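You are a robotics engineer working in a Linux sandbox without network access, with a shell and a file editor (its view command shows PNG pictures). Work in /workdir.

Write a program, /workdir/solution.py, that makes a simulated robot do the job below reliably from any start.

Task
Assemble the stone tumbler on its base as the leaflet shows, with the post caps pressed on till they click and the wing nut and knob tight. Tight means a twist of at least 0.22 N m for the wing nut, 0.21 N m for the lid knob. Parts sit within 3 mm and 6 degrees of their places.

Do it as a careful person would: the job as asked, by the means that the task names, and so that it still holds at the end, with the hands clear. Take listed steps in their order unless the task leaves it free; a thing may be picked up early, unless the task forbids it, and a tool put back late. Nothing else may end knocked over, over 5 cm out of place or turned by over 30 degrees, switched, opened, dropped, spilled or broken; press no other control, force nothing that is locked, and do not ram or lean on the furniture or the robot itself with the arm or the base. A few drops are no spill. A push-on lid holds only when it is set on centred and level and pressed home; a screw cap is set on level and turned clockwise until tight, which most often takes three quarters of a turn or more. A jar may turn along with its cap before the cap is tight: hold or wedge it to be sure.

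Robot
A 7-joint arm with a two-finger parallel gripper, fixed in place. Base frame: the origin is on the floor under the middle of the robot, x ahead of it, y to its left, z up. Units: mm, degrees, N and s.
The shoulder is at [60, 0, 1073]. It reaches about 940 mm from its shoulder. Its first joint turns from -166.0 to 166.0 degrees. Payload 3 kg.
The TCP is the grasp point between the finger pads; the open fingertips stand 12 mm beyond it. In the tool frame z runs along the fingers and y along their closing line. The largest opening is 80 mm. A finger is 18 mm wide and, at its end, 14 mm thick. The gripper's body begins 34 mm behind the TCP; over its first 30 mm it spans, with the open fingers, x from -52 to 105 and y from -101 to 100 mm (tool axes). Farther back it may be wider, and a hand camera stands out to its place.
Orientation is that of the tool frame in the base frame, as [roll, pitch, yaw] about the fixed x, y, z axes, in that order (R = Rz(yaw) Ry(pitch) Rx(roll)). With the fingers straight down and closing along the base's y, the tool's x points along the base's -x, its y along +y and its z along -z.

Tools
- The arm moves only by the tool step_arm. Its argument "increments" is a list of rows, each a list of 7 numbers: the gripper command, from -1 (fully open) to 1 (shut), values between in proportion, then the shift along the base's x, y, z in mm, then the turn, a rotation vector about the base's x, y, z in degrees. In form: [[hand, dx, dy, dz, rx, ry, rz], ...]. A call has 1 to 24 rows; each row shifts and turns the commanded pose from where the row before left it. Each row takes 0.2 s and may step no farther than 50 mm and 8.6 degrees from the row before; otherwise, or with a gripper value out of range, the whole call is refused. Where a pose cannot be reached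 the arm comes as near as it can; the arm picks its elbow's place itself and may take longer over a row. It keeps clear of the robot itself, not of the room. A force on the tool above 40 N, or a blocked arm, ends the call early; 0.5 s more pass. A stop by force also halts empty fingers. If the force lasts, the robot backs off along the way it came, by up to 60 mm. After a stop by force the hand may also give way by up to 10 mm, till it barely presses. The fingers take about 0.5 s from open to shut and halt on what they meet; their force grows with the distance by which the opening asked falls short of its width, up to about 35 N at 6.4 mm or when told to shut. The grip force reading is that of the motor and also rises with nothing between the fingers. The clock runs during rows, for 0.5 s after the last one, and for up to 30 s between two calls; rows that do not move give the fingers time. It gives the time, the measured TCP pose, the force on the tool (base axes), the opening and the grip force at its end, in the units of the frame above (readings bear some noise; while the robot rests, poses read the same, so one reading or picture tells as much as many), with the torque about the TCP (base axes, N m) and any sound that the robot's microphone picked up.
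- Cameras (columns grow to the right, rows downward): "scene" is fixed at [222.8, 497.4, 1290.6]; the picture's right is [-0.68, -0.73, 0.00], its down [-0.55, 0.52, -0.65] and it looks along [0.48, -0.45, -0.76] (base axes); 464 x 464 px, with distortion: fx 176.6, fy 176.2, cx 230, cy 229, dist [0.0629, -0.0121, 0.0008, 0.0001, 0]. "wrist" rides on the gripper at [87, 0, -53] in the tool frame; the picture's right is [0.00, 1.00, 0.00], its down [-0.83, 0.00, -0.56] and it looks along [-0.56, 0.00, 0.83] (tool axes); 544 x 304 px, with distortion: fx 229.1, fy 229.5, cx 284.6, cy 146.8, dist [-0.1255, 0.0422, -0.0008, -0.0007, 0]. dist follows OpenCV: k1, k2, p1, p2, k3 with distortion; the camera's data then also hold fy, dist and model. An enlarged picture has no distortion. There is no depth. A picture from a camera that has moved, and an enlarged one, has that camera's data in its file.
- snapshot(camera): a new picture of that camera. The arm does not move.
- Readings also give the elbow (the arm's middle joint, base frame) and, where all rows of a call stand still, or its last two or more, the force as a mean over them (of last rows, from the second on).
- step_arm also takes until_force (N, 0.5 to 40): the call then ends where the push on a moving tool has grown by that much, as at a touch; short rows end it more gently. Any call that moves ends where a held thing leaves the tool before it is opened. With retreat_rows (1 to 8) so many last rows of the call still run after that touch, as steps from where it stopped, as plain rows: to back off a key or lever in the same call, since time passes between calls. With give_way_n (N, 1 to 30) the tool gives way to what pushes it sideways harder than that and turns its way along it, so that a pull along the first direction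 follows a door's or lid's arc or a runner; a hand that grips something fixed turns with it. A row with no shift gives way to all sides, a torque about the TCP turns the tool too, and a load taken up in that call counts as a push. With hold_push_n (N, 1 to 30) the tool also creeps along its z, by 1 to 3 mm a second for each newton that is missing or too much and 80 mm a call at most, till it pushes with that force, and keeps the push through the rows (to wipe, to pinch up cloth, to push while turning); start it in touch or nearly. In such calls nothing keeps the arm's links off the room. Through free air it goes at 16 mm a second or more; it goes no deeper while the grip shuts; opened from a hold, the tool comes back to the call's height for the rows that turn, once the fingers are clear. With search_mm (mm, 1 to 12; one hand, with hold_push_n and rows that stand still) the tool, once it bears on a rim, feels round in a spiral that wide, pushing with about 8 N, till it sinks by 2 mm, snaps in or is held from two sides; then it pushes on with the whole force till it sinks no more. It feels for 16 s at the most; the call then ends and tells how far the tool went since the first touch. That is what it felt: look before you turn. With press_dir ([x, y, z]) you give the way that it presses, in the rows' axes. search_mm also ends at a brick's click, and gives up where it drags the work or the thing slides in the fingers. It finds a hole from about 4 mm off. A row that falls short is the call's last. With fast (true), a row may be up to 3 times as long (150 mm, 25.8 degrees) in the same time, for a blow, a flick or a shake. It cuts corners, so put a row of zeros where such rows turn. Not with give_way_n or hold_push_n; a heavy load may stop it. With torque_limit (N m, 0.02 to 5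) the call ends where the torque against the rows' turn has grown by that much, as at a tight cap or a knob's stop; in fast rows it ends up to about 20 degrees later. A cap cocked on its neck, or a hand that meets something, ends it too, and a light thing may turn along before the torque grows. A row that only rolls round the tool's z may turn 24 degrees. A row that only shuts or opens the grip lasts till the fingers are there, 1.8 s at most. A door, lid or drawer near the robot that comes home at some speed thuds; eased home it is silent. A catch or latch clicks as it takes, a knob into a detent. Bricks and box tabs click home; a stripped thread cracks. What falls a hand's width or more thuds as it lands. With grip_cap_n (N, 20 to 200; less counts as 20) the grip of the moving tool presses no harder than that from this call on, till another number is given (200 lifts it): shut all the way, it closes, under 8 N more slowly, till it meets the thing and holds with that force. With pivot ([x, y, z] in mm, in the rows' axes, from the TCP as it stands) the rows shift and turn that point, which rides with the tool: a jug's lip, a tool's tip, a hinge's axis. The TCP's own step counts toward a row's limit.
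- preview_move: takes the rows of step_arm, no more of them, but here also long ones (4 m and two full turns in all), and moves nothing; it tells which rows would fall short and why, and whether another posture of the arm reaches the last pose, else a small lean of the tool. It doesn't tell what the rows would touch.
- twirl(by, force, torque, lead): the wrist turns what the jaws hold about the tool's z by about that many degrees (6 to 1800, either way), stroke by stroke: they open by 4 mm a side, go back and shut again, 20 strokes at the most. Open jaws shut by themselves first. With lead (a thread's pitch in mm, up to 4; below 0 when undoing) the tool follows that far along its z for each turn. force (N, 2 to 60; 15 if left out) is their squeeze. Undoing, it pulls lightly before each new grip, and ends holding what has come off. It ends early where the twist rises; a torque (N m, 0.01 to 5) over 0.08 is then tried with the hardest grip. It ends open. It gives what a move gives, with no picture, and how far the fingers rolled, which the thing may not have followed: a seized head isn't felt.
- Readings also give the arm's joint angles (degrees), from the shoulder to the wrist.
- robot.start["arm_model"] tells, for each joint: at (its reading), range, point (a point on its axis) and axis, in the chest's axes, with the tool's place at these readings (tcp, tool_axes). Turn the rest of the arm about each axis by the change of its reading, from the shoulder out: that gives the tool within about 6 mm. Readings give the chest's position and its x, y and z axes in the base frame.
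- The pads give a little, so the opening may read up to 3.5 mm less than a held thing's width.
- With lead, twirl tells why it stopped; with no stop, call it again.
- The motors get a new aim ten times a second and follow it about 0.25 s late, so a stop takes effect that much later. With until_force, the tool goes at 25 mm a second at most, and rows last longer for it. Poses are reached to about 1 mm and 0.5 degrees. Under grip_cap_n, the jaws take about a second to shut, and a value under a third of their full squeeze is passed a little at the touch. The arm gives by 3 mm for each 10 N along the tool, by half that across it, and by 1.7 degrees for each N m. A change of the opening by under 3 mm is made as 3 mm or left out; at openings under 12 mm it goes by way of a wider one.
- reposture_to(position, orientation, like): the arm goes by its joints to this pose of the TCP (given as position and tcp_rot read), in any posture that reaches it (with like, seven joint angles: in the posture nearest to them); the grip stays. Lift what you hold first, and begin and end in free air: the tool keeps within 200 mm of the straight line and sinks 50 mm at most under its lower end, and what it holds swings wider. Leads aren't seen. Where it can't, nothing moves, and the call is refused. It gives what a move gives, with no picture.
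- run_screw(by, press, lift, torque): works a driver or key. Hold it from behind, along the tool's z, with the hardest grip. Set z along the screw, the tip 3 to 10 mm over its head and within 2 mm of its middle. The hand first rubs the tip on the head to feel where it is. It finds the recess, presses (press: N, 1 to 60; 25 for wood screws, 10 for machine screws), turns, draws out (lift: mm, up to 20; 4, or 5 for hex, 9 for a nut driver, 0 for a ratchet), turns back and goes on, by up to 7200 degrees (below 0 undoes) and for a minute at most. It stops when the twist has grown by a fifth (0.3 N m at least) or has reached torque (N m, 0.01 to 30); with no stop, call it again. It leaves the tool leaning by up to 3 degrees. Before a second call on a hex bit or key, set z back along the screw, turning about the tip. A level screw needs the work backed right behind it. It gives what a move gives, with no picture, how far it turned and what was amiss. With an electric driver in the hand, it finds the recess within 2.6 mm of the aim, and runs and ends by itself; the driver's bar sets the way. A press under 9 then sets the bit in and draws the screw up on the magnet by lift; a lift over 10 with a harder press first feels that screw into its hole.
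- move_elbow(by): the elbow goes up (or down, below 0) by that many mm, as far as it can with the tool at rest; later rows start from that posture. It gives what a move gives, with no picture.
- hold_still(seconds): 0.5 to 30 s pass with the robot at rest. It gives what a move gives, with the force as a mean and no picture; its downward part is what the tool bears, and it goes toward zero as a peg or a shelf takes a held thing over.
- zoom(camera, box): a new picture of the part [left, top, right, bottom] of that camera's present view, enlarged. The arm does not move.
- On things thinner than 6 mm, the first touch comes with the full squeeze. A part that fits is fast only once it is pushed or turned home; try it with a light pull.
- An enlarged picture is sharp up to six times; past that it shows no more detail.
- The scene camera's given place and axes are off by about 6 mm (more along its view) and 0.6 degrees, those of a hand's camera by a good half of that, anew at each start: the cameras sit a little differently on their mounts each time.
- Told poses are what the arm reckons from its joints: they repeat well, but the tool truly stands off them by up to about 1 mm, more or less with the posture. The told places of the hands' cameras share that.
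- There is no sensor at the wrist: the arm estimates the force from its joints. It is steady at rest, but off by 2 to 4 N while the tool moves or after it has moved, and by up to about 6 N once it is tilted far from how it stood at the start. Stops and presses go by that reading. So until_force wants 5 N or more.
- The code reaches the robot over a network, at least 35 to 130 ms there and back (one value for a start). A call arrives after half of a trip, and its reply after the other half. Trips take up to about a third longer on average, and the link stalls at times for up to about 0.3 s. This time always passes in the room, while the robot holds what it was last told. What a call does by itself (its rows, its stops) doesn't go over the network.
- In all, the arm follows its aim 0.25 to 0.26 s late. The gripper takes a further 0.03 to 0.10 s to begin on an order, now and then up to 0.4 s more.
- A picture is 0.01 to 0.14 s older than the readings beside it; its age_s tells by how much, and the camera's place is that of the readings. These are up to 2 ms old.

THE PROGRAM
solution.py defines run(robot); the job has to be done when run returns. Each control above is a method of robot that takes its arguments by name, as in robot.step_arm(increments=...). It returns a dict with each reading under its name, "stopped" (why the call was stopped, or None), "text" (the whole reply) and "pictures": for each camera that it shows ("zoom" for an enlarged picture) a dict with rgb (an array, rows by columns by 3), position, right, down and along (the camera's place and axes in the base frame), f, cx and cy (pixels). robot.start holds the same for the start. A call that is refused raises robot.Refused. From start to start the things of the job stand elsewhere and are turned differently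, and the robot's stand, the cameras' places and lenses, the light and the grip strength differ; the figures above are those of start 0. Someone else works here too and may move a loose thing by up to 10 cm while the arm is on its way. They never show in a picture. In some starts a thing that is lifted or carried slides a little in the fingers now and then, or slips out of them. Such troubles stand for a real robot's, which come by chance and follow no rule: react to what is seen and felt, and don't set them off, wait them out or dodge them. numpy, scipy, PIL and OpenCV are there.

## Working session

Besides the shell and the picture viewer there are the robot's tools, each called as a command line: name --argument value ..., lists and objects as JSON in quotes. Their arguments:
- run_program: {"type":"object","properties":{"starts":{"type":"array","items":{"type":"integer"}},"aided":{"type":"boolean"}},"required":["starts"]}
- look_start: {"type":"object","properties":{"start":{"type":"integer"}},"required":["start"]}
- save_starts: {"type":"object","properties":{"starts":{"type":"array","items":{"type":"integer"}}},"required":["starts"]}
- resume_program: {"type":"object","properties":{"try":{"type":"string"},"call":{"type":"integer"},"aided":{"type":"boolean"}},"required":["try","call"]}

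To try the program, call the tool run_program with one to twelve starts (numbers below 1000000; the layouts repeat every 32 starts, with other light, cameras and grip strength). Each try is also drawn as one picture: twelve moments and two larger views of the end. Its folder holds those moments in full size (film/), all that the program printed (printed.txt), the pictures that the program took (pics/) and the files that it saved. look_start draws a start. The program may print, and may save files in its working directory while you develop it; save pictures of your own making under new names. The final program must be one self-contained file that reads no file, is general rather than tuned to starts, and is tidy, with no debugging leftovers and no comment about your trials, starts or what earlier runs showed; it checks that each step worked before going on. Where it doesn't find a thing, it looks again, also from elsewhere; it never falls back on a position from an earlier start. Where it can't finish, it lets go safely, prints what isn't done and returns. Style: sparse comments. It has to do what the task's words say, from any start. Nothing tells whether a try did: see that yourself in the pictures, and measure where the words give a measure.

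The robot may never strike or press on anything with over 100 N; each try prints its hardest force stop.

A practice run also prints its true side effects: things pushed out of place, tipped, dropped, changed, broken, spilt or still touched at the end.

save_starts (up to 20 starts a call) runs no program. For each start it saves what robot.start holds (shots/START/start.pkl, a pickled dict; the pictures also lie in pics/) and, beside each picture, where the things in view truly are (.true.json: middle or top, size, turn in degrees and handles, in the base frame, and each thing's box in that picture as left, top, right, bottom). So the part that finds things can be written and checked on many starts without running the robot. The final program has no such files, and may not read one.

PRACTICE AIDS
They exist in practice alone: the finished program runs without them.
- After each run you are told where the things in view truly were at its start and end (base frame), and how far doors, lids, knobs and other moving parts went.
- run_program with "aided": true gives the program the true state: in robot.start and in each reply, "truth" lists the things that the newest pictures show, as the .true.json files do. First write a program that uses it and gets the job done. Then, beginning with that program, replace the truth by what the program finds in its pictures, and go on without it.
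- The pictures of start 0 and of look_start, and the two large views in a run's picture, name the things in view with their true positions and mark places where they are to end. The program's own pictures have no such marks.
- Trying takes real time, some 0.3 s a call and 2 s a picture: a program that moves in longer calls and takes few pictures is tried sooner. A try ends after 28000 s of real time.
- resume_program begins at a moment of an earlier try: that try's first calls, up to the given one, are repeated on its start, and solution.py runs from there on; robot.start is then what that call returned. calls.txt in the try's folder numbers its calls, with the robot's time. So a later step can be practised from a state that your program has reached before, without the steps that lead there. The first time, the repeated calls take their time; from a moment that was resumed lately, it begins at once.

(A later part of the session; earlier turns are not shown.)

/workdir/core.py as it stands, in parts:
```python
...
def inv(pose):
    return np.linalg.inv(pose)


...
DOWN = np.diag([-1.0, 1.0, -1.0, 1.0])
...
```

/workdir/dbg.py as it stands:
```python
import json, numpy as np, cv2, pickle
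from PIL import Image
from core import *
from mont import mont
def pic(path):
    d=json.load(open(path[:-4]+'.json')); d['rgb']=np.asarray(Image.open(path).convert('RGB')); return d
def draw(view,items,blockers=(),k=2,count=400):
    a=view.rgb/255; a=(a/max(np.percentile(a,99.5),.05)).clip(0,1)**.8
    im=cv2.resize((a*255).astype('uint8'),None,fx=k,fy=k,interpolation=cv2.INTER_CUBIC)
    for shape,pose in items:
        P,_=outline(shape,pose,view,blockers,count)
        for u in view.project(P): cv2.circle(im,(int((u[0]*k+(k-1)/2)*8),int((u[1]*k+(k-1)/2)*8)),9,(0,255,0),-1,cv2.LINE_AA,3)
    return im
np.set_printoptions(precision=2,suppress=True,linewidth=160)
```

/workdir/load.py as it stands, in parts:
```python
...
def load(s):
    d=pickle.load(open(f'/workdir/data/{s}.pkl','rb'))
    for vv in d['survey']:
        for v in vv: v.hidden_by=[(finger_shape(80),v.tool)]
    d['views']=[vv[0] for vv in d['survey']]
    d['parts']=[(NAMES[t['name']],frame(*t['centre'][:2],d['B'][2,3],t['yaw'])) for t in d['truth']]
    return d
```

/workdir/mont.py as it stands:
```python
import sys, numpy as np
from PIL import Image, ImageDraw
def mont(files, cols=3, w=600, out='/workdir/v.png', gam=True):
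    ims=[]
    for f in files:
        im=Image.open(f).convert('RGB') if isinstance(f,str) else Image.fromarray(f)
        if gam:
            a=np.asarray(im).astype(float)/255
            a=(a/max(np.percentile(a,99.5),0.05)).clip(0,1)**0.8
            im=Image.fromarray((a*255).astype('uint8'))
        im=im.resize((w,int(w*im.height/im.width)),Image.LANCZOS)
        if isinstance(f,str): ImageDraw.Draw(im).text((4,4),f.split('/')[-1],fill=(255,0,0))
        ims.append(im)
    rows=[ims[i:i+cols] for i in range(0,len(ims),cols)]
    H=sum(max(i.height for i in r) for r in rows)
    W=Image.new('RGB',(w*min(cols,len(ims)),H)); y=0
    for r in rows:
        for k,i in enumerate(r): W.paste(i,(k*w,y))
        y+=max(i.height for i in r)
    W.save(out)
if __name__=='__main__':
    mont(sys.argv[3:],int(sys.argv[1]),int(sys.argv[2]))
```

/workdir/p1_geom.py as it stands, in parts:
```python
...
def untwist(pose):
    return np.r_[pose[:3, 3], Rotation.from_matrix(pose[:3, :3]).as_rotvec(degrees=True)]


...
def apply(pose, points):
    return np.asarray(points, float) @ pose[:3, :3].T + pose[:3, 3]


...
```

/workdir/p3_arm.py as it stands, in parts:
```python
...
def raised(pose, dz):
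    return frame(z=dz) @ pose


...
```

run_program --starts '[5,13]' --aided true

```text
start 5: the program ran to its end; ended at 1832 s after 985 calls; force stops 0; side effects: none; picture: runs/031_start5/film.png
truly, at the start (base frame, mm): drive coupling middle [775.0, 210.0, 746.0], turned 96.0 degrees; coil spring middle [501.0, 362.0, 747.0], turned -132.0 degrees; coil spring middle [741.0, 254.0, 747.0], turned -86.0 degrees; coil spring middle [684.0, 109.0, 747.0], turned -136.0 degrees; coil spring middle [727.0, 196.0, 747.0], turned -52.0 degrees; bowl platform middle [645.0, -65.0, 794.0], turned 176.0 degrees; bowl cushion middle [513.0, -31.0, 735.0], turned 5.0 degrees; tumbler bowl middle [692.0, 411.0, 767.0], turned 65.0 degrees; steel spacer middle [499.0, 84.0, 735.0], turned -111.0 degrees; bowl lid middle [452.0, 556.0, 744.0], turned -98.0 degrees; nylon washer middle [415.0, 318.0, 735.0], turned -85.0 degrees; post cap middle [558.0, 350.0, 740.0], turned 46.0 degrees; post cap middle [410.0, 197.0, 740.0], turned 161.0 degrees; post cap middle [458.0, 229.0, 740.0], turned -144.0 degrees; post cap middle [398.0, 19.0, 740.0], turned -121.0 degrees; wing nut middle [437.0, -52.0, 739.0], turned -147.0 degrees
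truly, at the end (base frame, mm): coil spring middle [650.0, 175.0, 797.0], turned -140.0 degrees; coil spring middle [547.0, 174.0, 797.0], turned -101.0 degrees; bowl platform middle [598.0, 225.0, 878.0], turned -179.0 degrees; tumbler bowl middle [597.0, 224.0, 866.0], turned -100.0 degrees; bowl lid middle [598.0, 224.0, 912.0], turned -97.0 degrees; nylon washer middle [598.0, 225.0, 931.0], turned -95.0 degrees; post cap middle [648.0, 175.0, 829.0], turned 137.0 degrees; post cap middle [648.0, 275.0, 829.0], turned 171.0 degrees; post cap middle [548.0, 175.0, 829.0], turned -143.0 degrees; post cap middle [548.0, 275.0, 829.0], turned -149.0 degrees; lid knob middle [598.0, 225.0, 945.0], turned 173.0 degrees
Setback: the cap does not go onto its place.
The tumbler is assembled.
real 2021

start 13: the program ran to its end; ended at 827 s after 346 calls; force stops 0; side effects: none; picture: runs/031_start13/film.png
truly, at the start (base frame, mm): drive coupling middle [456.0, 270.0, 746.0], turned 99.0 degrees; coil spring middle [504.0, 306.0, 747.0], turned -168.0 degrees; coil spring middle [456.0, 334.0, 747.0], turned -7.0 degrees; coil spring middle [549.0, 399.0, 747.0], turned 73.0 degrees; coil spring middle [626.0, -17.0, 747.0], turned 89.0 degrees; bowl platform middle [745.0, 11.0, 794.0], turned -46.0 degrees; bowl cushion middle [594.0, 78.0, 735.0], turned 101.0 degrees; tumbler bowl middle [729.0, 512.0, 767.0], turned 87.0 degrees; steel spacer middle [568.0, -92.0, 735.0], turned 56.0 degrees; bowl lid middle [531.0, 579.0, 744.0], turned -33.0 degrees; nylon washer middle [495.0, -14.0, 735.0], turned 96.0 degrees; post cap middle [533.0, 228.0, 740.0], turned -122.0 degrees; post cap middle [451.0, -29.0, 740.0], turned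 125.0 degrees; post cap middle [462.0, 102.0, 740.0], turned 110.0 degrees; post cap middle [511.0, 136.0, 740.0], turned -8.0 degrees; wing nut middle [547.0, 288.0, 739.0], turned -89.0 degrees
truly, at the end (base frame, mm): drive coupling middle [648.0, 275.0, 796.0], turned 90.0 degrees; coil spring middle [698.0, 226.0, 797.0], turned -171.0 degrees; coil spring middle [597.0, 324.0, 797.0], turned -6.0 degrees; coil spring middle [597.0, 224.0, 797.0], turned 72.0 degrees; coil spring middle [697.0, 324.0, 797.0], turned 95.0 degrees; bowl platform middle [745.0, 11.0, 794.0], turned -46.0 degrees; bowl cushion middle [594.0, 78.0, 735.0], turned 101.0 degrees; tumbler bowl middle [727.0, 510.0, 767.0], turned 90.0 degrees; steel spacer middle [568.0, -92.0, 735.0], turned 56.0 degrees; bowl lid middle [531.0, 579.0, 744.0], turned -33.0 degrees; nylon washer middle [495.0, -14.0, 735.0], turned 96.0 degrees; post cap middle [533.0, 228.0, 740.0], turned -122.0 degrees; post cap middle [462.0, 102.0, 740.0], turned 110.0 degrees; post cap middle [511.0, 136.0, 740.0], turned -8.0 degrees; wing nut middle [699.0, 521.0, 747.0], turned 41.0 degrees; lid knob middle [507.0, 46.0, 739.0], turned 77.0 degrees
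Setback: the spring is not where it was seen.
Setback: the fingers did not find the platform.
Setback: the platform is nowhere to be seen.
Setback: the arm stopped on its way: stopped in row 8: the held thing left the tool; the commanded pose is now the measured one.
Setback: the platform is nowhere to be seen.
Not finished: too many setbacks. Still to be fitted: platform, cap, cap, cap, cap, cushion, bowl, spacer, nut, lid, washer, knob.
real 692
```

```bash
cd /workdir && grep -v '^found' runs/031_start5/log.txt | grep -v '^   #' | cut -c1-170 | awk '/creep/{c++; if(c%3) next} 1' | sed -n '1,330p'
```

```text
guess [597.07 225.93 730.     0.     0.    88.62] 0.11 0.36
guess [280.99 280.01 730.     0.     0.    91.62] 0.11 0.24
guess [276. 424. 730.   0.   0.   9.] 0.07 0.18
wrist [596.93 219.93 730.     0.     0.    91.62] 0.30
cal [  2.3    0.9   10.55  -0.31  -0.01   0.24 599.07 225.65 728.52   0.05] 3.62 1.23 []
cal [  2.37   2.13   8.81  -0.27  -0.05   0.32 599.03 225.64 730.48  -0.04] 3.99 1.29 [-0.88  0.72  0.06 -0.79  0.73  0.02]
GRASP coupling 0.07 tilt 0.00 coupling@[0 0] 78.10
confirm coupling [-0.15 -1.06  1.53] 0.90 0.82 0.73
  gap 27.60 [ 1.    1.3  -1.78]
  held [-0.71  0.03  0.44  0.44 -1.25  0.27] 0.67
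  held [-0.98  0.02  0.24  0.56  0.53  0.26] 0.71
  touch 2.90 [ 2.05 -1.48 -0.53]
  put coupling@[0 0] lift 0.00 at [-0.11 -0.52 -0.1  -0.   -0.2  -0.1 ] [ 1.3  1.2 -2. ]
  seated [ 0.77 -0.99 -0.39 -0.04 -1.02 -0.16] 0.91 0.81
GRASP spring 0.70 tilt 0.00 spring@[50 50] 138.80
confirm spring [0.1  0.43 0.  ] 0.82 0.56 0.67
  gap 18.00 [-0.7   1.27 -0.32]
  held [-2.36  0.42  1.43  1.84  3.7  -0.76] 0.64
  held [-1.67  0.32  0.97  1.78  3.09 -0.52] 0.68
  touch 3.50 [-1.45 -0.11  0.48]
  put spring@[50 50] lift 0.00 at [-0.29  0.33  0.5   0.02  0.1   0.  ] [-0.5  2.3 -0.7]
  seated [ 1.4   0.7   0.38  1.67 -0.55  0.  ] 0.84 0.72
GRASP spring 0.70 tilt 0.00 spring@[ 50 -50] 176.80
confirm spring [-0.26 -0.24  0.  ] 0.83 0.54 0.65
  gap 17.70 [ 0.89  1.81 -2.78]
  held [-1.75  0.06  1.13  0.81 -0.4  -0.03] 0.65
  held [-1.9   0.39  1.01  1.3   2.89 -0.49] 0.58
  touch 3.10 [ 0.51 -0.21  0.18]
  put spring@[ 50 -50] lift 0.00 at [0.5  0.06 0.1  0.05 0.09 0.  ] [1.4 1.4 0.8]
  seated [ 2.07  0.41 -0.35  1.19 -0.94 -0.  ] 0.81 0.81
GRASP spring 0.76 tilt 0.00 spring@[-50  50] 210.70
confirm spring [-0.62  0.1   0.  ] 0.80 0.42 0.61
  gap 18.30 [ 0.2   0.22 -3.57]
  held [ 1.39  0.51 -1.32  1.4  -4.39  0.55] 0.64
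  held [-2.38 -0.33  0.69 -0.37 -0.73  0.08] 0.58
  touch 4.20 [ 0.8 -2.7  2.4]
  missed 0 0
  touch 5.20 [-0.7  0.1  3. ]
  missed 1.40 0
  touch 2.50 [-0.34 -1.56  0.86]
  put spring@[-50  50] lift 0.00 at [ 0.87 -1.21 -0.5  -0.15 -0.26  0.  ] [-0.4  0.4  1. ]
  seated [ 0.39  0.79 -2.74  0.27  0.17 -0.  ] 0.82 0.61
straighten [ 187.77 -110.62  244.  ]
GRASP spring 0.94 tilt 0.00 spring@[-50 -50] 267.60
confirm spring [ 0.27 -0.49  0.  ] 0.84 0.53 0.71
  gap 18.30 [-0.55  2.2  -0.59]
  held [-0.56  0.01  0.06 -0.27 -2.96 -0.04] 0.57
  held [-1.32  0.41  0.27  0.24 -1.8  -0.06] 0.63
  touch 3.10 [ 0.13 -0.2   1.35]
  put spring@[-50 -50] lift 0.00 at [-0.17 -0.66  0.1  -0.2   0.1   0.  ] [0.  2.  0.1]
  seated [-2.89  0.3  -0.95  0.18  1.85  0.  ] 0.83 0.77
GRASP platform 0.00 tilt 0.00 platform@[0 0] 305.10
confirm platform [-0.15 -0.6  -0.29] 0.69 0.97 0.75
  gap 5.40 [-1.44  3.48 -0.17]
  held [ 1.1  -0.06 -0.25  0.12 -0.44  0.09] 0.70
  held [ 1.41  0.42 -1.44  0.28 -0.4   0.12] 0.79
  touch 2.60 [ 0.49 -0.69 -0.04]
  put platform@[0 0] lift 0.00 at [ 0.41 -0.15 -0.4  -0.01 -0.22  0.24] [ 0.6  1.  -4.5]
  seated [-0.44 -1.07  0.96 -0.15  0.11  0.04] 0.63 0.76
  rod [  1.12  -0.28 213.85] 0.63 0.17
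GRASP cap 0.70 tilt 0.00 cap@[50 50] 348.80
confirm cap [-0.6   0.95 -0.  ] 0.96 0.96 0.77
  gap 16.80 [-0.43  3.17 -1.74]
  held [-2.18  0.19  1.13  0.95  2.86 -0.12] 0.71
  held [-2.63  0.03  1.22  0.42  4.97 -0.09] 0.82
  touch 3.60 [-1.1 -0.5 -1.2]
  missed 0 0
  touch 4.60 [-3.8 -1.7  0.2]
  missed 1.40 0
  touch 4.50 [-0.5  4.7  0.6]
  missed -1.40 0
  touch 4.10 [-0.46 -2.17 -0.23]
  put cap@[50 50] lift 0.00 at [-0.59  0.78  1.1   0.06  0.31  0.3 ] [-0.8  2.   0.5]
  press 836.10 [-1.97  1.39  3.82] 
  press 836.00 [-2.92  0.94  5.86] 
  press 836.00 [-3.79  0.51  7.84] 
   ! 221 step_arm None snap [648.3, 275.6, 834.9] []
  press 834.90 [-5.36 -0.77  9.57] snap
  seated [ 0.21  0.2   1.25  1.22 -0.84  0.  ] 0.93 0.95
GRASP cap 0.71 tilt 0.00 cap@[-50 -50] 415.40
confirm cap [ 0.3   0.36 -0.  ] 0.94 0.94 0.77
  gap 16.50 [2.83 1.37 0.01]
  held [-0.77 -0.15  1.1  -0.4  -2.91 -0.01] 0.69
  held [-2.72 -0.02  1.55  0.27  4.1  -0.03] 0.88
  touch 4.20 [-1.94 -1.22  0.82]
  put cap@[-50 -50] lift 0.00 at [ 0.02  0.42  1.2  -0.   -0.   -0.  ] [ 0.2  0.6 -0.3]
  press 836.20 [-0.71  0.32  3.35] 
  press 836.30 [-1.67 -0.11  5.85] 
  press 836.20 [-1.17  0.96  7.52] 
   ! 245 step_arm None snap [548.9, 175.0, 835.0] []
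  press 835.00 [-4.04 -0.24 11.91] snap
  seated [ 0.19 -0.05  1.26  0.48 -1.46 -0.  ] 0.98 0.97
GRASP cap 1.33 tilt 12.00 cap@[-50  50] 455.10
confirm cap [-0.74 -0.42  0.  ] 0.96 0.91 0.83
  gap 17.10 [-0.17  2.67 -1.61]
  held [-1.29 -0.05  1.22 -0.08  0.48 -0.08] 0.81
  held [-2.48  0.06  1.65  0.54  2.37  0.41] 0.92
  touch 8.31 [-1.5 -0.6  1.9]
  missed 0 0
  touch 10.40 [ 3.1 -1.  -2.6]
  missed 1.40 0
  touch 5.60 [-0.4  0.1  0.8]
  missed -1.40 0
  touch 9.51 [ 1.6  1.6 -0.1]
  missed 0 1.30
  touch 7.81 [-4.1  0.2 -0.2]
  missed 0 -1.30
  touch 10.01 [11.4  2.9 -5.5]
  missed 2.80 0
  touch 7.00 [-1.1 -1.6  0.7]
  missed -2.80 0
  touch 10.71 [2.8 0.7 0.6]
  missed 1.80 1.50
  touch 10.11 [  6.5  -3.2 -11.3]
  missed 1.80 -1.50
  touch 6.50 [1.  0.5 1.4]
  missed -1.80 1.50
  touch 6.11 [-1.2 -0.7  3.9]
  missed -1.80 -1.50
PRINT Setback: the cap does not go onto its place.
  held [-2.52  0.06  1.61  0.54  3.    0.39] 0.92
  touch 2.89 [ 1.49  1.1  -0.03]
  put cap@[ -41. -326.] TABLE lift 0.00 at [-0.41 -0.37 -0.1  -0.15  0.28  0.32] [ 0.7  2.  -1.6]
GRASP cap 0.70 tilt 0.00 cap@[-50  50] 597.80
confirm cap [-0.13 -0.32 -0.  ] 0.98 0.88 0.77
  gap 16.50 [ 0.94 -0.01 -2.73]
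  held [-1.67  0.11  1.31 -0.32  3.07 -0.03] 0.82
  held [-2.43 -0.06  1.6   0.17  2.14  0.02] 0.81
  missed 0 0
  touch 4.40 [0.2 0.8 1.9]
  missed 1.40 0
  touch 5.00 [2.4 2.3 2.9]
  missed -1.40 0
  touch 4.59 [ 1.9 -1.6  2.9]
  missed 0 1.30
  touch 4.70 [ 0.55 -1.58 -0.57]
  put cap@[-50  50] lift 0.00 at [ 0.22 -0.12  1.7  -0.02 -0.28  0.3 ] [-0.7  3.   0.2]
  press 836.00 [-1.21  5.32  3.01] 
  press 835.90 [-1.97  4.86  5.52] 
  press 835.80 [-2.69  4.49  7.71] 
   ! 392 step_arm None snap [548.3, 275.0, 834.9] []
  press 834.90 [-2.42  3.89 10.23] snap
  seated [ 0.14 -0.18  1.55  0.99 -1.18  0.  ] 0.99 0.98
GRASP cap 5.09 tilt 30.00 cap@[ 50 -50] 686.30
confirm cap [ 0.29 -0.7  -0.  ] 0.84 0.48 0.72
  gap 16.80 [ 1.52  0.51 -0.78]
  held [-2.64  0.27  1.42 -0.06  4.46 -0.24] 0.64
  held [-1.82  0.08  0.95 -0.09  5.86  0.13] 0.79
  touch 4.80 [ 2.56 -0.85  1.16]
  put cap@[ 50 -50] lift 0.00 at [ 0.02  0.42  1.8  -0.2  -0.   -0.  ] [-0.2  0.9 -0.9]
  press 837.72 [-2.07  1.79  2.87] 
  press 837.62 [-2.91  1.82  5.25] 
  press 837.52 [-3.62  1.74  7.37] 
   ! 416 step_arm None snap [647.1, 173.0, 836.3] []
  press 836.72 [-5.8   1.58 10.23] snap
  seated [-0.02 -0.11  1.42 -0.92 -1.27  0.  ] 0.99 0.98
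GRASP cushion 1.99 tilt 0.00 cushion@[0 0] 727.90
confirm cushion [ 0.1   1.04 -0.  ] 0.89 0.89 0.78
  gap 47.70 [-0.34  2.75 -2.2 ]
  held [-5.53 -0.19  4.41  0.31 -3.8   0.3 ] 0.60
  held [-5.77 -0.19  4.64  0.35 -3.82  0.31] 0.50
  put cushion@[0 0] lift 79.70 at [-0.3  -0.15 79.3   0.01  0.14 -0.2 ] [ 1.35  1.98 -0.94]
  seated [0.47 0.36 0.72 0.06 0.18 0.  ] 0.85 0.73
  rod [  1.06   1.04 213.83] 0.59 0.35
GRASP bowl 0.88 tilt 40.00 bowl@[0 0] 775.90
confirm bowl [-0.62 -0.45 -0.  ] 0.71 0.87 0.59
  gap 4.20 [ 1.66  1.53 -3.09]
  held [ 1.32 -1.22 -0.21  1.19 -0.49 -0.31] 0.56
  held [ 1.5  -0.97 -0.43  1.   -1.66 -0.4 ] 0.48
  touch 70.10 [ 0.73 -2.43  1.3 ]
  put bowl@[0 0] lift 0.00 at [ 0.23  0.51  0.68 -0.56 -0.11  0.25] [0.41 2.   2.97]
  seated [ 2.19  1.96  0.64  0.06  0.27 -0.  ] 0.55 0.52
  rod [  0.1  -0.6 213.8] 0.50 0.30
GRASP spacer 0.73 tilt 0.00 spacer@[0 0] 832.40
confirm spacer [ 0.29  0.53 -0.  ] 0.78 0.47 0.74
  gap 26.70 [ 1.61  2.58 -0.4 ]
  held [ 1.05  0.12 -1.48  0.07  0.15  0.04] 0.89
  held [ 1.19  0.14 -1.56  0.15  0.18  0.05] 0.78
  put spacer@[0 0] lift 29.12 at [ 0.35  0.2  28.2  -0.09  0.05 -0.1 ] [ 0.32  1.33 -0.38]
  seated [-0.67 -0.59  0.18  0.18 -0.17 -0.  ] 0.80 0.61
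  rod [  0.02  -0.57 213.58] 0.50 0.39
GRASP nut 1.16 tilt 0.00 nut@[0 0] 883.50
confirm nut [-0.15  0.87 -1.49] 0.78 0.38 0.80
  gap 18.00 [-0.03  2.46 -1.3 ]
  held [ 0.77  0.05 -0.61  0.05  0.36  0.03] 0.79
  held [ 0.41  0.03 -0.35  0.11  0.36  0.09] 0.73
  put nut@[0 0] lift 13.70 at [ 0.23 -0.5  12.5  -0.1   0.1   0.09] [ 1.13  3.37 -0.08]
  seated [-0.52 -0.57  0.17 -0.28 -0.03  0.57] 0.65 0.70
  rod [ -0.52  -1.9  213.64] 0.48 0.20
  nut 156.78 28.66 0.57 0.43
  creep -7.71 0.10 [ 0.68  4.46 -2.93]
  creep -19.71 0.10 [ 0.29  4.38 -0.87]
  creep -31.71 0.11 [ 2.1   4.59 -2.12]
  creep -43.71 0.11 [ 2.42  4.19 -0.69]
  creep -55.71 0.08 [1.39 4.47 2.01]
  creep -67.71 0.08 [ 3.9  -0.08 -3.55]
  creep -79.71 0.06 [ 2.37  1.87 -3.34]
  nut 156.62 -68.98 0.56 0.44
  nut 157.07 -57.63 0.59 0.42
  creep 17.82 0.08 [-0.13  3.99 -1.57]
  creep 5.82 0.11 [ 0.64  5.05 -2.44]
  creep -6.18 0.11 [ 1.62  4.84 -1.26]
  creep -18.18 0.12 [ 2.6   4.88 -1.23]
  creep -30.18 0.11 [ 1.46  4.68 -4.09]
  creep -42.18 0.06 [ 1.31  2.63 -1.4 ]
  creep -54.18 0.09 [ 1.55  4.76 -3.37]
  creep -66.18 0.07 [ 3.13  1.13 -1.43]
  creep -78.18 0.09 [ 3.86  1.78 -1.45]
  nut 156.66 -67.69 0.58 0.44
  nut 158.02 -62.62 0.49 0.38
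  nut 156.25 -62.64 0.54 0.41
  creep -9.94 0.13 [ 0.62  5.74 -2.35]
  creep -21.94 0.13 [ 3.95  4.88 -1.02]
  creep -33.94 0.15 [ 4.45  5.72 -1.54]
  creep -45.94 0.12 [ 4.01  3.57 -2.11]
  creep -57.94 0.08 [ 2.52  3.03 -0.45]
  creep -69.94 0.13 [ 5.22  3.09 -1.84]
  nut 156.13 -67.82 0.59 0.43
  creep 35.91 0.08 [-1.68  3.3  -0.51]
  creep 23.91 0.12 [-0.31  6.05 -1.14]
  creep 11.91 0.10 [-0.47  4.4  -2.83]
  creep -0.09 0.11 [-1.16  4.94 -1.24]
  creep -12.09 0.08 [-0.21  3.72 -2.36]
  creep -24.09 0.15 [ 4.25  5.46 -0.78]
  creep -36.09 0.11 [ 1.88  4.61 -3.32]
  creep -48.09 0.05 [ 0.05  3.26 -2.98]
  creep -60.09 0.08 [ 2.31  3.25 -1.78]
  creep -72.09 0.06 [ 2.61  1.42 -0.82]
  nut 155.37 -70.76 0.63 0.41
  nut 154.99 -61.78 0.49 0.34
  creep -69.31 0.03 [ 0.23  2.66 -0.57]
  creep -81.31 0.05 [ 1.95  1.6  -0.55]
  nut 154.52 -69.39 0.63 0.41
  nut 154.04 -55.33 0.50 0.35
  creep 73.31 0.06 [-1.56  3.53 -0.76]
  creep 61.31 0.10 [-2.33  4.76 -2.85]
  creep 49.31 0.13 [-1.45  6.86 -2.48]
  creep 37.31 0.12 [-2.04  5.14 -1.  ]
  creep 25.31 0.13 [-0.14  6.45 -2.59]
  creep 13.31 0.10 [-0.17  4.53 -2.36]
  creep 1.31 0.09 [ 0.44  4.1  -1.79]
  creep -10.69 0.12 [ 0.12  5.51 -1.27]
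  creep -22.69 0.10 [ 2.44  3.97 -1.45]
  creep -34.69 0.09 [ 1.68  4.18 -2.18]
  creep -46.69 0.06 [ 1.99  1.9  -1.19]
  creep -58.69 0.04 [ 0.39  2.35 -0.68]
  creep -70.69 0.05 [ 1.26  2.7  -1.53]
  nut 152.82 -69.15 0.62 0.41
  creep 64.32 0.02 [ 0.45  2.65 -1.8 ]
  creep 52.32 0.11 [-2.62  5.01 -1.58]
  creep 40.32 0.09 [-2.57  2.85 -1.61]
  creep 28.32 0.08 [-2.74  2.67 -2.45]
  creep 16.32 0.08 [-0.49  3.58 -1.59]
  creep 4.32 0.08 [ 0.    3.54 -1.93]
  creep -7.68 0.11 [ 1.46  4.74 -2.16]
  creep -19.68 0.05 [ 1.29  1.96 -0.75]
  creep -31.68 0.09 [-0.35  5.03 -1.17]
  creep -43.68 0.07 [ 1.18  3.2  -1.68]
  creep -55.68 0.08 [ 2.21  3.03 -2.81]
  creep -67.68 0.04 [ 0.76  2.42 -0.73]
  creep -79.68 0.07 [ 2.48  4.08 -0.12]
  nut 153.41 -70.71 0.63 0.41
  creep 13.27 0.18 [-1.33  8.3  -1.24]
  creep 1.27 0.17 [ 1.38  8.47 -1.58]
  creep -10.73 0.25 [ 2.12 11.55 -1.48]
  creep -22.73 0.26 [ 4.28 11.69 -4.26]
  creep -34.73 0.29 [ 6.32 12.53 -3.68]
  creep -46.73 0.22 [ 4.7  10.22 -3.49]
  creep -58.73 0.32 [10.22 11.47 -4.04]
  creep -70.73 0.35 [13.47 10.02 -4.09]
  nut 150.61 -51.59 0.60 0.47
  creep 112.08 0.08 [-3.28 -1.39 -0.92]
  creep 100.08 0.34 [-14.43  -4.03  -0.77]
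  creep 88.08 0.40 [-17.49   0.76   0.54]
  creep 76.08 0.49 [-20.15   3.47  -0.07]
  creep 64.08 0.52 [-20.3    8.11  -0.3 ]
GRASP lid 0.00 tilt 0.00 lid@[0 0] 1554.40
confirm lid [-0.81  0.11 -0.  ] 0.90 0.98 0.88
  gap 34.80 [ 0.13  1.4  -2.79]
  held [-0.27 -0.05  0.2   0.11 -0.12  0.  ] 0.88
  held [-0.42 -0.2   0.26 -0.08 -0.17  0.01] 0.83
  touch 2.90 [ 0.64 -1.15  1.72]
  put lid@[0 0] lift 0.00 at [-0.23 -0.11 -0.1   0.   -0.    0.3 ] [ 0.7  2.7 -0.3]
  seated [ 1.57  0.19 -0.12  0.03 -0.17  0.  ] 0.63 0.64
  rod [  1.27  -0.51 213.87] 0.42 0.11
GRASP washer 0.01 tilt 0.00 washer@[0 0] 1604.00
confirm washer [-0.92  0.33 -0.  ] 0.85 0.95 0.69
  gap 22.80 [-0.12  1.23 -1.98]
  held [ 0.74  0.11 -1.14  0.12 -0.08  0.04] 0.84
  held [ 0.98  0.11 -1.29  0.13  0.29  0.04] 0.77
  touch 5.00 [ 0.9 -1.6  3. ]
  missed 0 0
  touch 5.90 [ 1.  -0.7  2.8]
  missed 1.40 0
  touch 5.10 [-0.8  0.9  2.4]
  missed -1.40 0
  touch 2.50 [0.63 0.04 2.11]
  put washer@[0 0] lift 0.00 at [-1.26  0.1  -0.5   0.15 -0.28 -0.2 ] [1.3 0.9 0.7]
  seated [ 0.45  0.33  0.12  0.8  -0.46  0.  ] 0.76 0.53
  rod [  1.46  -0.71 213.69] 0.30 0.11
GRASP knob 0.00 tilt 0.00 knob@[0 0] 1673.40
confirm knob [ 0.01 -0.06  0.  ] 0.90 0.66 0.59
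  gap 30.90 [-0.02  1.15 -0.65]
  held [-1.93  0.03  0.74 -0.21  1.7   0.01] 0.74
  held [-1.81 -0.09  0.62 -0.42  2.25  0.11] 0.84
  touch -1.60 [-1.71 -1.87  1.52]
  put knob@[0 0] lift 0.00 at [-1.3   0.15 -0.6  -0.22 -0.01 -0.1 ] [-0.01  0.46  3.61]
  twirl t: 1765.0
position: [598.9, 223.9, 950.9]
tcp_rot: [179.6, 0.0, 99.1]
ft_force: [1.4, 2.6, -1.1]
mean force: [1.3, 2.59, -1.12]
moment: [-0.15, 0.15, -0.08]
finger_gap: 48.3
gripper_force: 0.2
joint angles: [26.4, 14.2, -4.0, 118.9, 1.2, 46.5, 102.6]
elbow: [203.2, 65.0, 1359.1]
chest position: [0.1, 0.2, 1073.0]
chest axes: [[1.0, 0.0, 0.0], [0.0, 1.0, 0.0], [0.0, 0.0, 1.0]]
fingers rolled: 1010.0
strokes: 7
   ! 978 twirl the twist at the wrist rose to the torque asked for  [598.6, 224.8, 950.6] []
  twirl t: 1812.5
position: [598.6, 224.8, 950.6]
tcp_rot: [-179.7, 0.4, -142.2]
ft_force: [1.3, -0.3, -1.5]
mean force: [1.32, -0.28, -1.55]
moment: [0.39, 0.16, -0.05]
finger_gap: 48.6
gripper_force: 0.0
```

```bash
cd /workdir && cat runs/031_start13/log.txt | grep -v '^   #' | cut -c1-170 | awk '/^found/{if($NF>0.45 && $2!="platform")next} 1' | head -120
```

```text
guess [646.01 259.35 730.     0.     0.    93.92] 0.04 0.16
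guess [649.55 274.05 730.     0.     0.    -2.31] 0.02 0.37
guess [ 150.82 -357.44  730.      0.      0.     50.31] 0.02 0.17
wrist [649.3  268.05 730.     0.     0.     0.69] 0.39
cal [  5.14  -0.37  -0.23  -0.52   0.19  -0.28 648.69 275.12 729.98   0.06] 2.51 1.09 []
cal [  5.21   0.4   -1.16  -0.46   0.18  -0.3  648.67 275.12 731.06   0.09] 3.03 1.09 [-0.46 -0.54  0.13 -0.15 -0.52 -0.05]
found platform [745.09  10.27  44.09] 0.52
found nut [547.4  287.46  90.09] 0.42
found spring [504.87 304.89   0.09] 0.41
GRASP coupling 0.00 tilt 0.00 coupling@[0 0] 77.80
confirm coupling [-0.27  0.83  2.07] 0.90 0.69 0.82
  gap 27.50 [ 0.71 -2.41 -0.44]
  held [-0.8  -0.11  0.03 -0.29 -0.98 -0.66] 0.71
  held [ 0.04 -0.04 -0.6   0.14 -1.18  0.55] 0.75
  touch 2.90 [-0.47  0.44  0.14]
  put coupling@[0 0] lift 0.00 at [ 0.2  -0.42 -0.1  -0.1   0.1   0.33] [ 0.4 -1.6  1.6]
  seated [-0.6  -0.18  0.52  0.92  0.03  0.41] 0.88 0.85
GRASP spring 0.70 tilt 0.00 spring@[50 50] 143.40
confirm spring [-5.56  0.22  0.  ] 0.05 0.03 0.06
PRINT Setback: the spring is not where it was seen.
found platform [746.85  10.24  44.09] 0.57
found spring [504.87 304.89   0.09] 0.44
found platform [745.09  10.27  44.09] 0.56
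found spacer [569.25 -93.76   0.09] 0.40
GRASP spring 0.70 tilt 0.00 spring@[50 50] 249.70
confirm spring [-0.5   1.18 -0.  ] 0.83 0.40 0.79
  gap 19.00 [-0.99 -0.55 -0.5 ]
  held [ 1.82  0.29 -1.23  0.21 -3.59  0.17] 0.63
  held [ 1.74  0.38 -1.12  0.36 -3.9   0.2 ] 0.57
  missed 0 0
  missed 1.40 0
  missed -1.40 0
  missed 0 1.30
  missed 0 -1.30
  touch 5.50 [-1.4  0.7  1.5]
  missed 2.80 0
  touch 3.30 [-2.76 -1.85 -0.51]
  put spring@[50 50] lift 0.00 at [-0.9  -1.03  0.3   0.15 -0.13 -0.1 ] [-0.9 -1.   0.8]
  seated [-0.65 -0.01 -1.06  0.73 -0.63  0.  ] 0.87 0.72
GRASP spring 0.70 tilt 0.00 spring@[-50 -50] 353.50
confirm spring [-0.    1.03  0.  ] 0.85 0.41 0.64
  gap 18.70 [-0.72 -1.61  0.65]
  held [-1.46 -0.07  1.21  0.06 -0.84  0.03] 0.57
  held [ 1.64 -0.25 -1.26 -0.44 -3.09 -0.25] 0.59
  touch 3.00 [ 0.12 -0.16  0.99]
  put spring@[-50 -50] lift 0.00 at [ 0.21 -0.17 -0.    0.35  0.24 -0.3 ] [-0.1 -1.8  1.5]
  seated [-0.54  0.58 -1.81  0.66 -0.24 -0.  ] 0.90 0.77
GRASP spring 0.70 tilt 0.00 spring@[-50  50] 391.70
confirm spring [0.09 2.76 0.  ] 0.85 0.41 0.59
  gap 18.70 [-0.98 -2.02  0.07]
  held [-3.62 -0.02  3.05  0.05  0.34  0.01] 0.61
  held [-2.58 -0.16  2.34 -0.21 -0.38  0.13] 0.62
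  touch 3.40 [ 0.52 -0.59  0.12]
  put spring@[-50  50] lift 0.00 at [-0.36 -0.3   0.4  -0.1   0.02 -0.  ] [-0.3 -2.6  1. ]
  seated [-0.96  0.74 -1.97  0.66 -0.2  -0.  ] 0.90 0.77
GRASP spring 0.71 tilt 0.00 spring@[ 50 -50] 429.50
confirm spring [-0.67  1.59  0.  ] 0.82 0.55 0.75
  gap 17.30 [-1.41 -1.47 -0.18]
  held [-0.58  0.23  0.44  0.17 -0.11 -0.03] 0.65
  held [-1.59 -0.01  1.49  0.02 -3.03  0.01] 0.61
  touch 3.40 [-0.76  0.26  1.01]
  put spring@[ 50 -50] lift 0.00 at [ 0.18  0.19  0.4  -0.09 -0.05  0.  ] [-1.8 -0.9  2.1]
  seated [ 0.46  0.94 -0.81 -0.49  1.07 -0.  ] 0.86 0.72
GRASP nut 6.74 tilt 0.00 nut@[-198.  147.] TABLE 467.90
confirm nut [ 0.97 -0.38  0.82] 0.78 0.63 0.76
  gap 42.80 [-0.22 -3.13 -0.78]
  held [ 1.3   0.12 -1.53 -1.38  0.58  0.05] 0.67
  held [ 0.6   0.03 -1.01 -1.25  0.34  0.32] 0.67
  touch 2.90 [-0.33 -0.18  0.1 ]
  put nut@[-198.  147.] TABLE lift 0.00 at [ 0.08  0.12 -0.1  -0.1  -0.4   0.22] [ 0.1 -2.2  2. ]
GRASP platform 0.00 tilt 0.00 platform@[0 0] 495.80
confirm platform [ 0.62 -0.2   0.08] 0.67 0.98 0.67
  gap 42.80 [-0.72 -2.88 -1.89]
PRINT Setback: the fingers did not find the platform.
found spacer [569.25 -93.76   0.09] 0.41
found spacer [569.25 -93.76   0.09] 0.43
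PRINT Setback: the platform is nowhere to be seen.
found spacer [569.25 -92.51   0.09] 0.37
   ! 306 step_arm stopped in row 8: the held thing left the tool; the commanded pose is now the measured one  [666.2, 505.9, 966.8] []
PRINT Setback: the arm stopped on its way: stopped in row 8: the held thing left the tool; the commanded pose is now the measured one.
straighten [ 255.12 -123.63  163.  ]
found spacer [569.25 -93.76   0.09] 0.37
PRINT Setback: the platform is nowhere to be seen.
PRINT Not finished: too many setbacks. Still to be fitted: platform, cap, cap, cap, cap, cushion, bowl, spacer, nut, lid, washer, knob.
```

```bash
cd /workdir && cat > t14.py <<'E'
from dbg import *
K=pickle.load(open('runs/031_start5/kept.pkl','rb'))
for i,k in enumerate(K):
    if k['kind']=='cap' and k['tag']=='held' and k['pose'][2,3]>820:
        T=raised(k['view'].tool,-22); print(i,untwist(T@DOWN),'rod in tool',apply(inv(T),[(599.5,225,943),(599.5,225,900),(599.5,225,870)]).round().tolist(),[(t['centre'],t['tilt']) for t in k['truth'] if t['name']=='post cap' and t['centre'][2]>840])
E
python3 t14.py; grep -n 'found spring' runs/031_start13/log.txt | head -12; cd runs/031_start5; ls d0[3-4]*; 
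```

```text
27 [650.81 274.56 849.15  -0.15  -0.07  69.81] rod in tool [[64.0, 31.0, -94.0], [64.0, 31.0, -51.0], [64.0, 31.0, -21.0]] [([650.0, 273.0, 865.0], 0)]
31 [549.7  175.21 848.77  -0.06  -0.13  20.13] rod in tool [[-64.0, 29.0, -94.0], [-64.0, 30.0, -51.0], [-64.0, 30.0, -21.0]] [([548.0, 174.0, 865.0], 0)]
35 [550.35 275.34 848.77  -0.34  12.02   0.2 ] rod in tool [[-28.0, -51.0, -102.0], [-37.0, -51.0, -60.0], [-44.0, -51.0, -31.0]] [([548.0, 275.0, 865.0], 0)]
39 [547.6  274.46 849.73  -0.18   0.1    9.68] rod in tool [[-43.0, -58.0, -93.0], [-43.0, -58.0, -50.0], [-43.0, -58.0, -20.0]] [([546.0, 274.0, 866.0], 0)]
43 [648.9  171.52 849.96  15.63 -27.46  58.5 ] rod in tool [[-65.0, 69.0, -70.0], [-44.0, 69.0, -33.0], [-29.0, 70.0, -7.0]] [([649.0, 173.0, 865.0], 1)]
13:found spring [456.08 332.32   0.09] 0.63
14:found spring [549.73 398.71   0.09] 0.63
21:found spring [626.63 -17.42   0.09] 0.47
23:found spring [504.87 304.89   0.09] 0.41
47:found spring [456.08 332.32   0.09] 0.67
48:found spring [549.73 398.71   0.09] 0.62
50:found spring [584.05  31.27   0.09] 0.59
54:found spring [504.87 304.89   0.09] 0.44
62:found spring [504.87 304.89   0.09] 0.71
64:found spring [456.08 333.57   0.09] 0.68
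65:found spring [584.05  31.27   0.09] 0.65
66:found spring [549.73 398.71   0.09] 0.61
d030_held_cap.jpg
d031_held_cap.jpg
d032_seat_cap.jpg
d033_table_cap.jpg
d034_held_cap.jpg
d035_held_cap.jpg
d036_held_cap.jpg
d037_table_cap.jpg
d038_held_cap.jpg
d039_held_cap.jpg
d040_seat_cap.jpg
d041_table_cap.jpg
d042_held_cap.jpg
d043_held_cap.jpg
d044_seat_cap.jpg
d045_table_cushion.jpg
d046_held_cushion.jpg
d047_held_cushion.jpg
d048_seat_cushion.jpg
d049_seat_cushion.jpg
```

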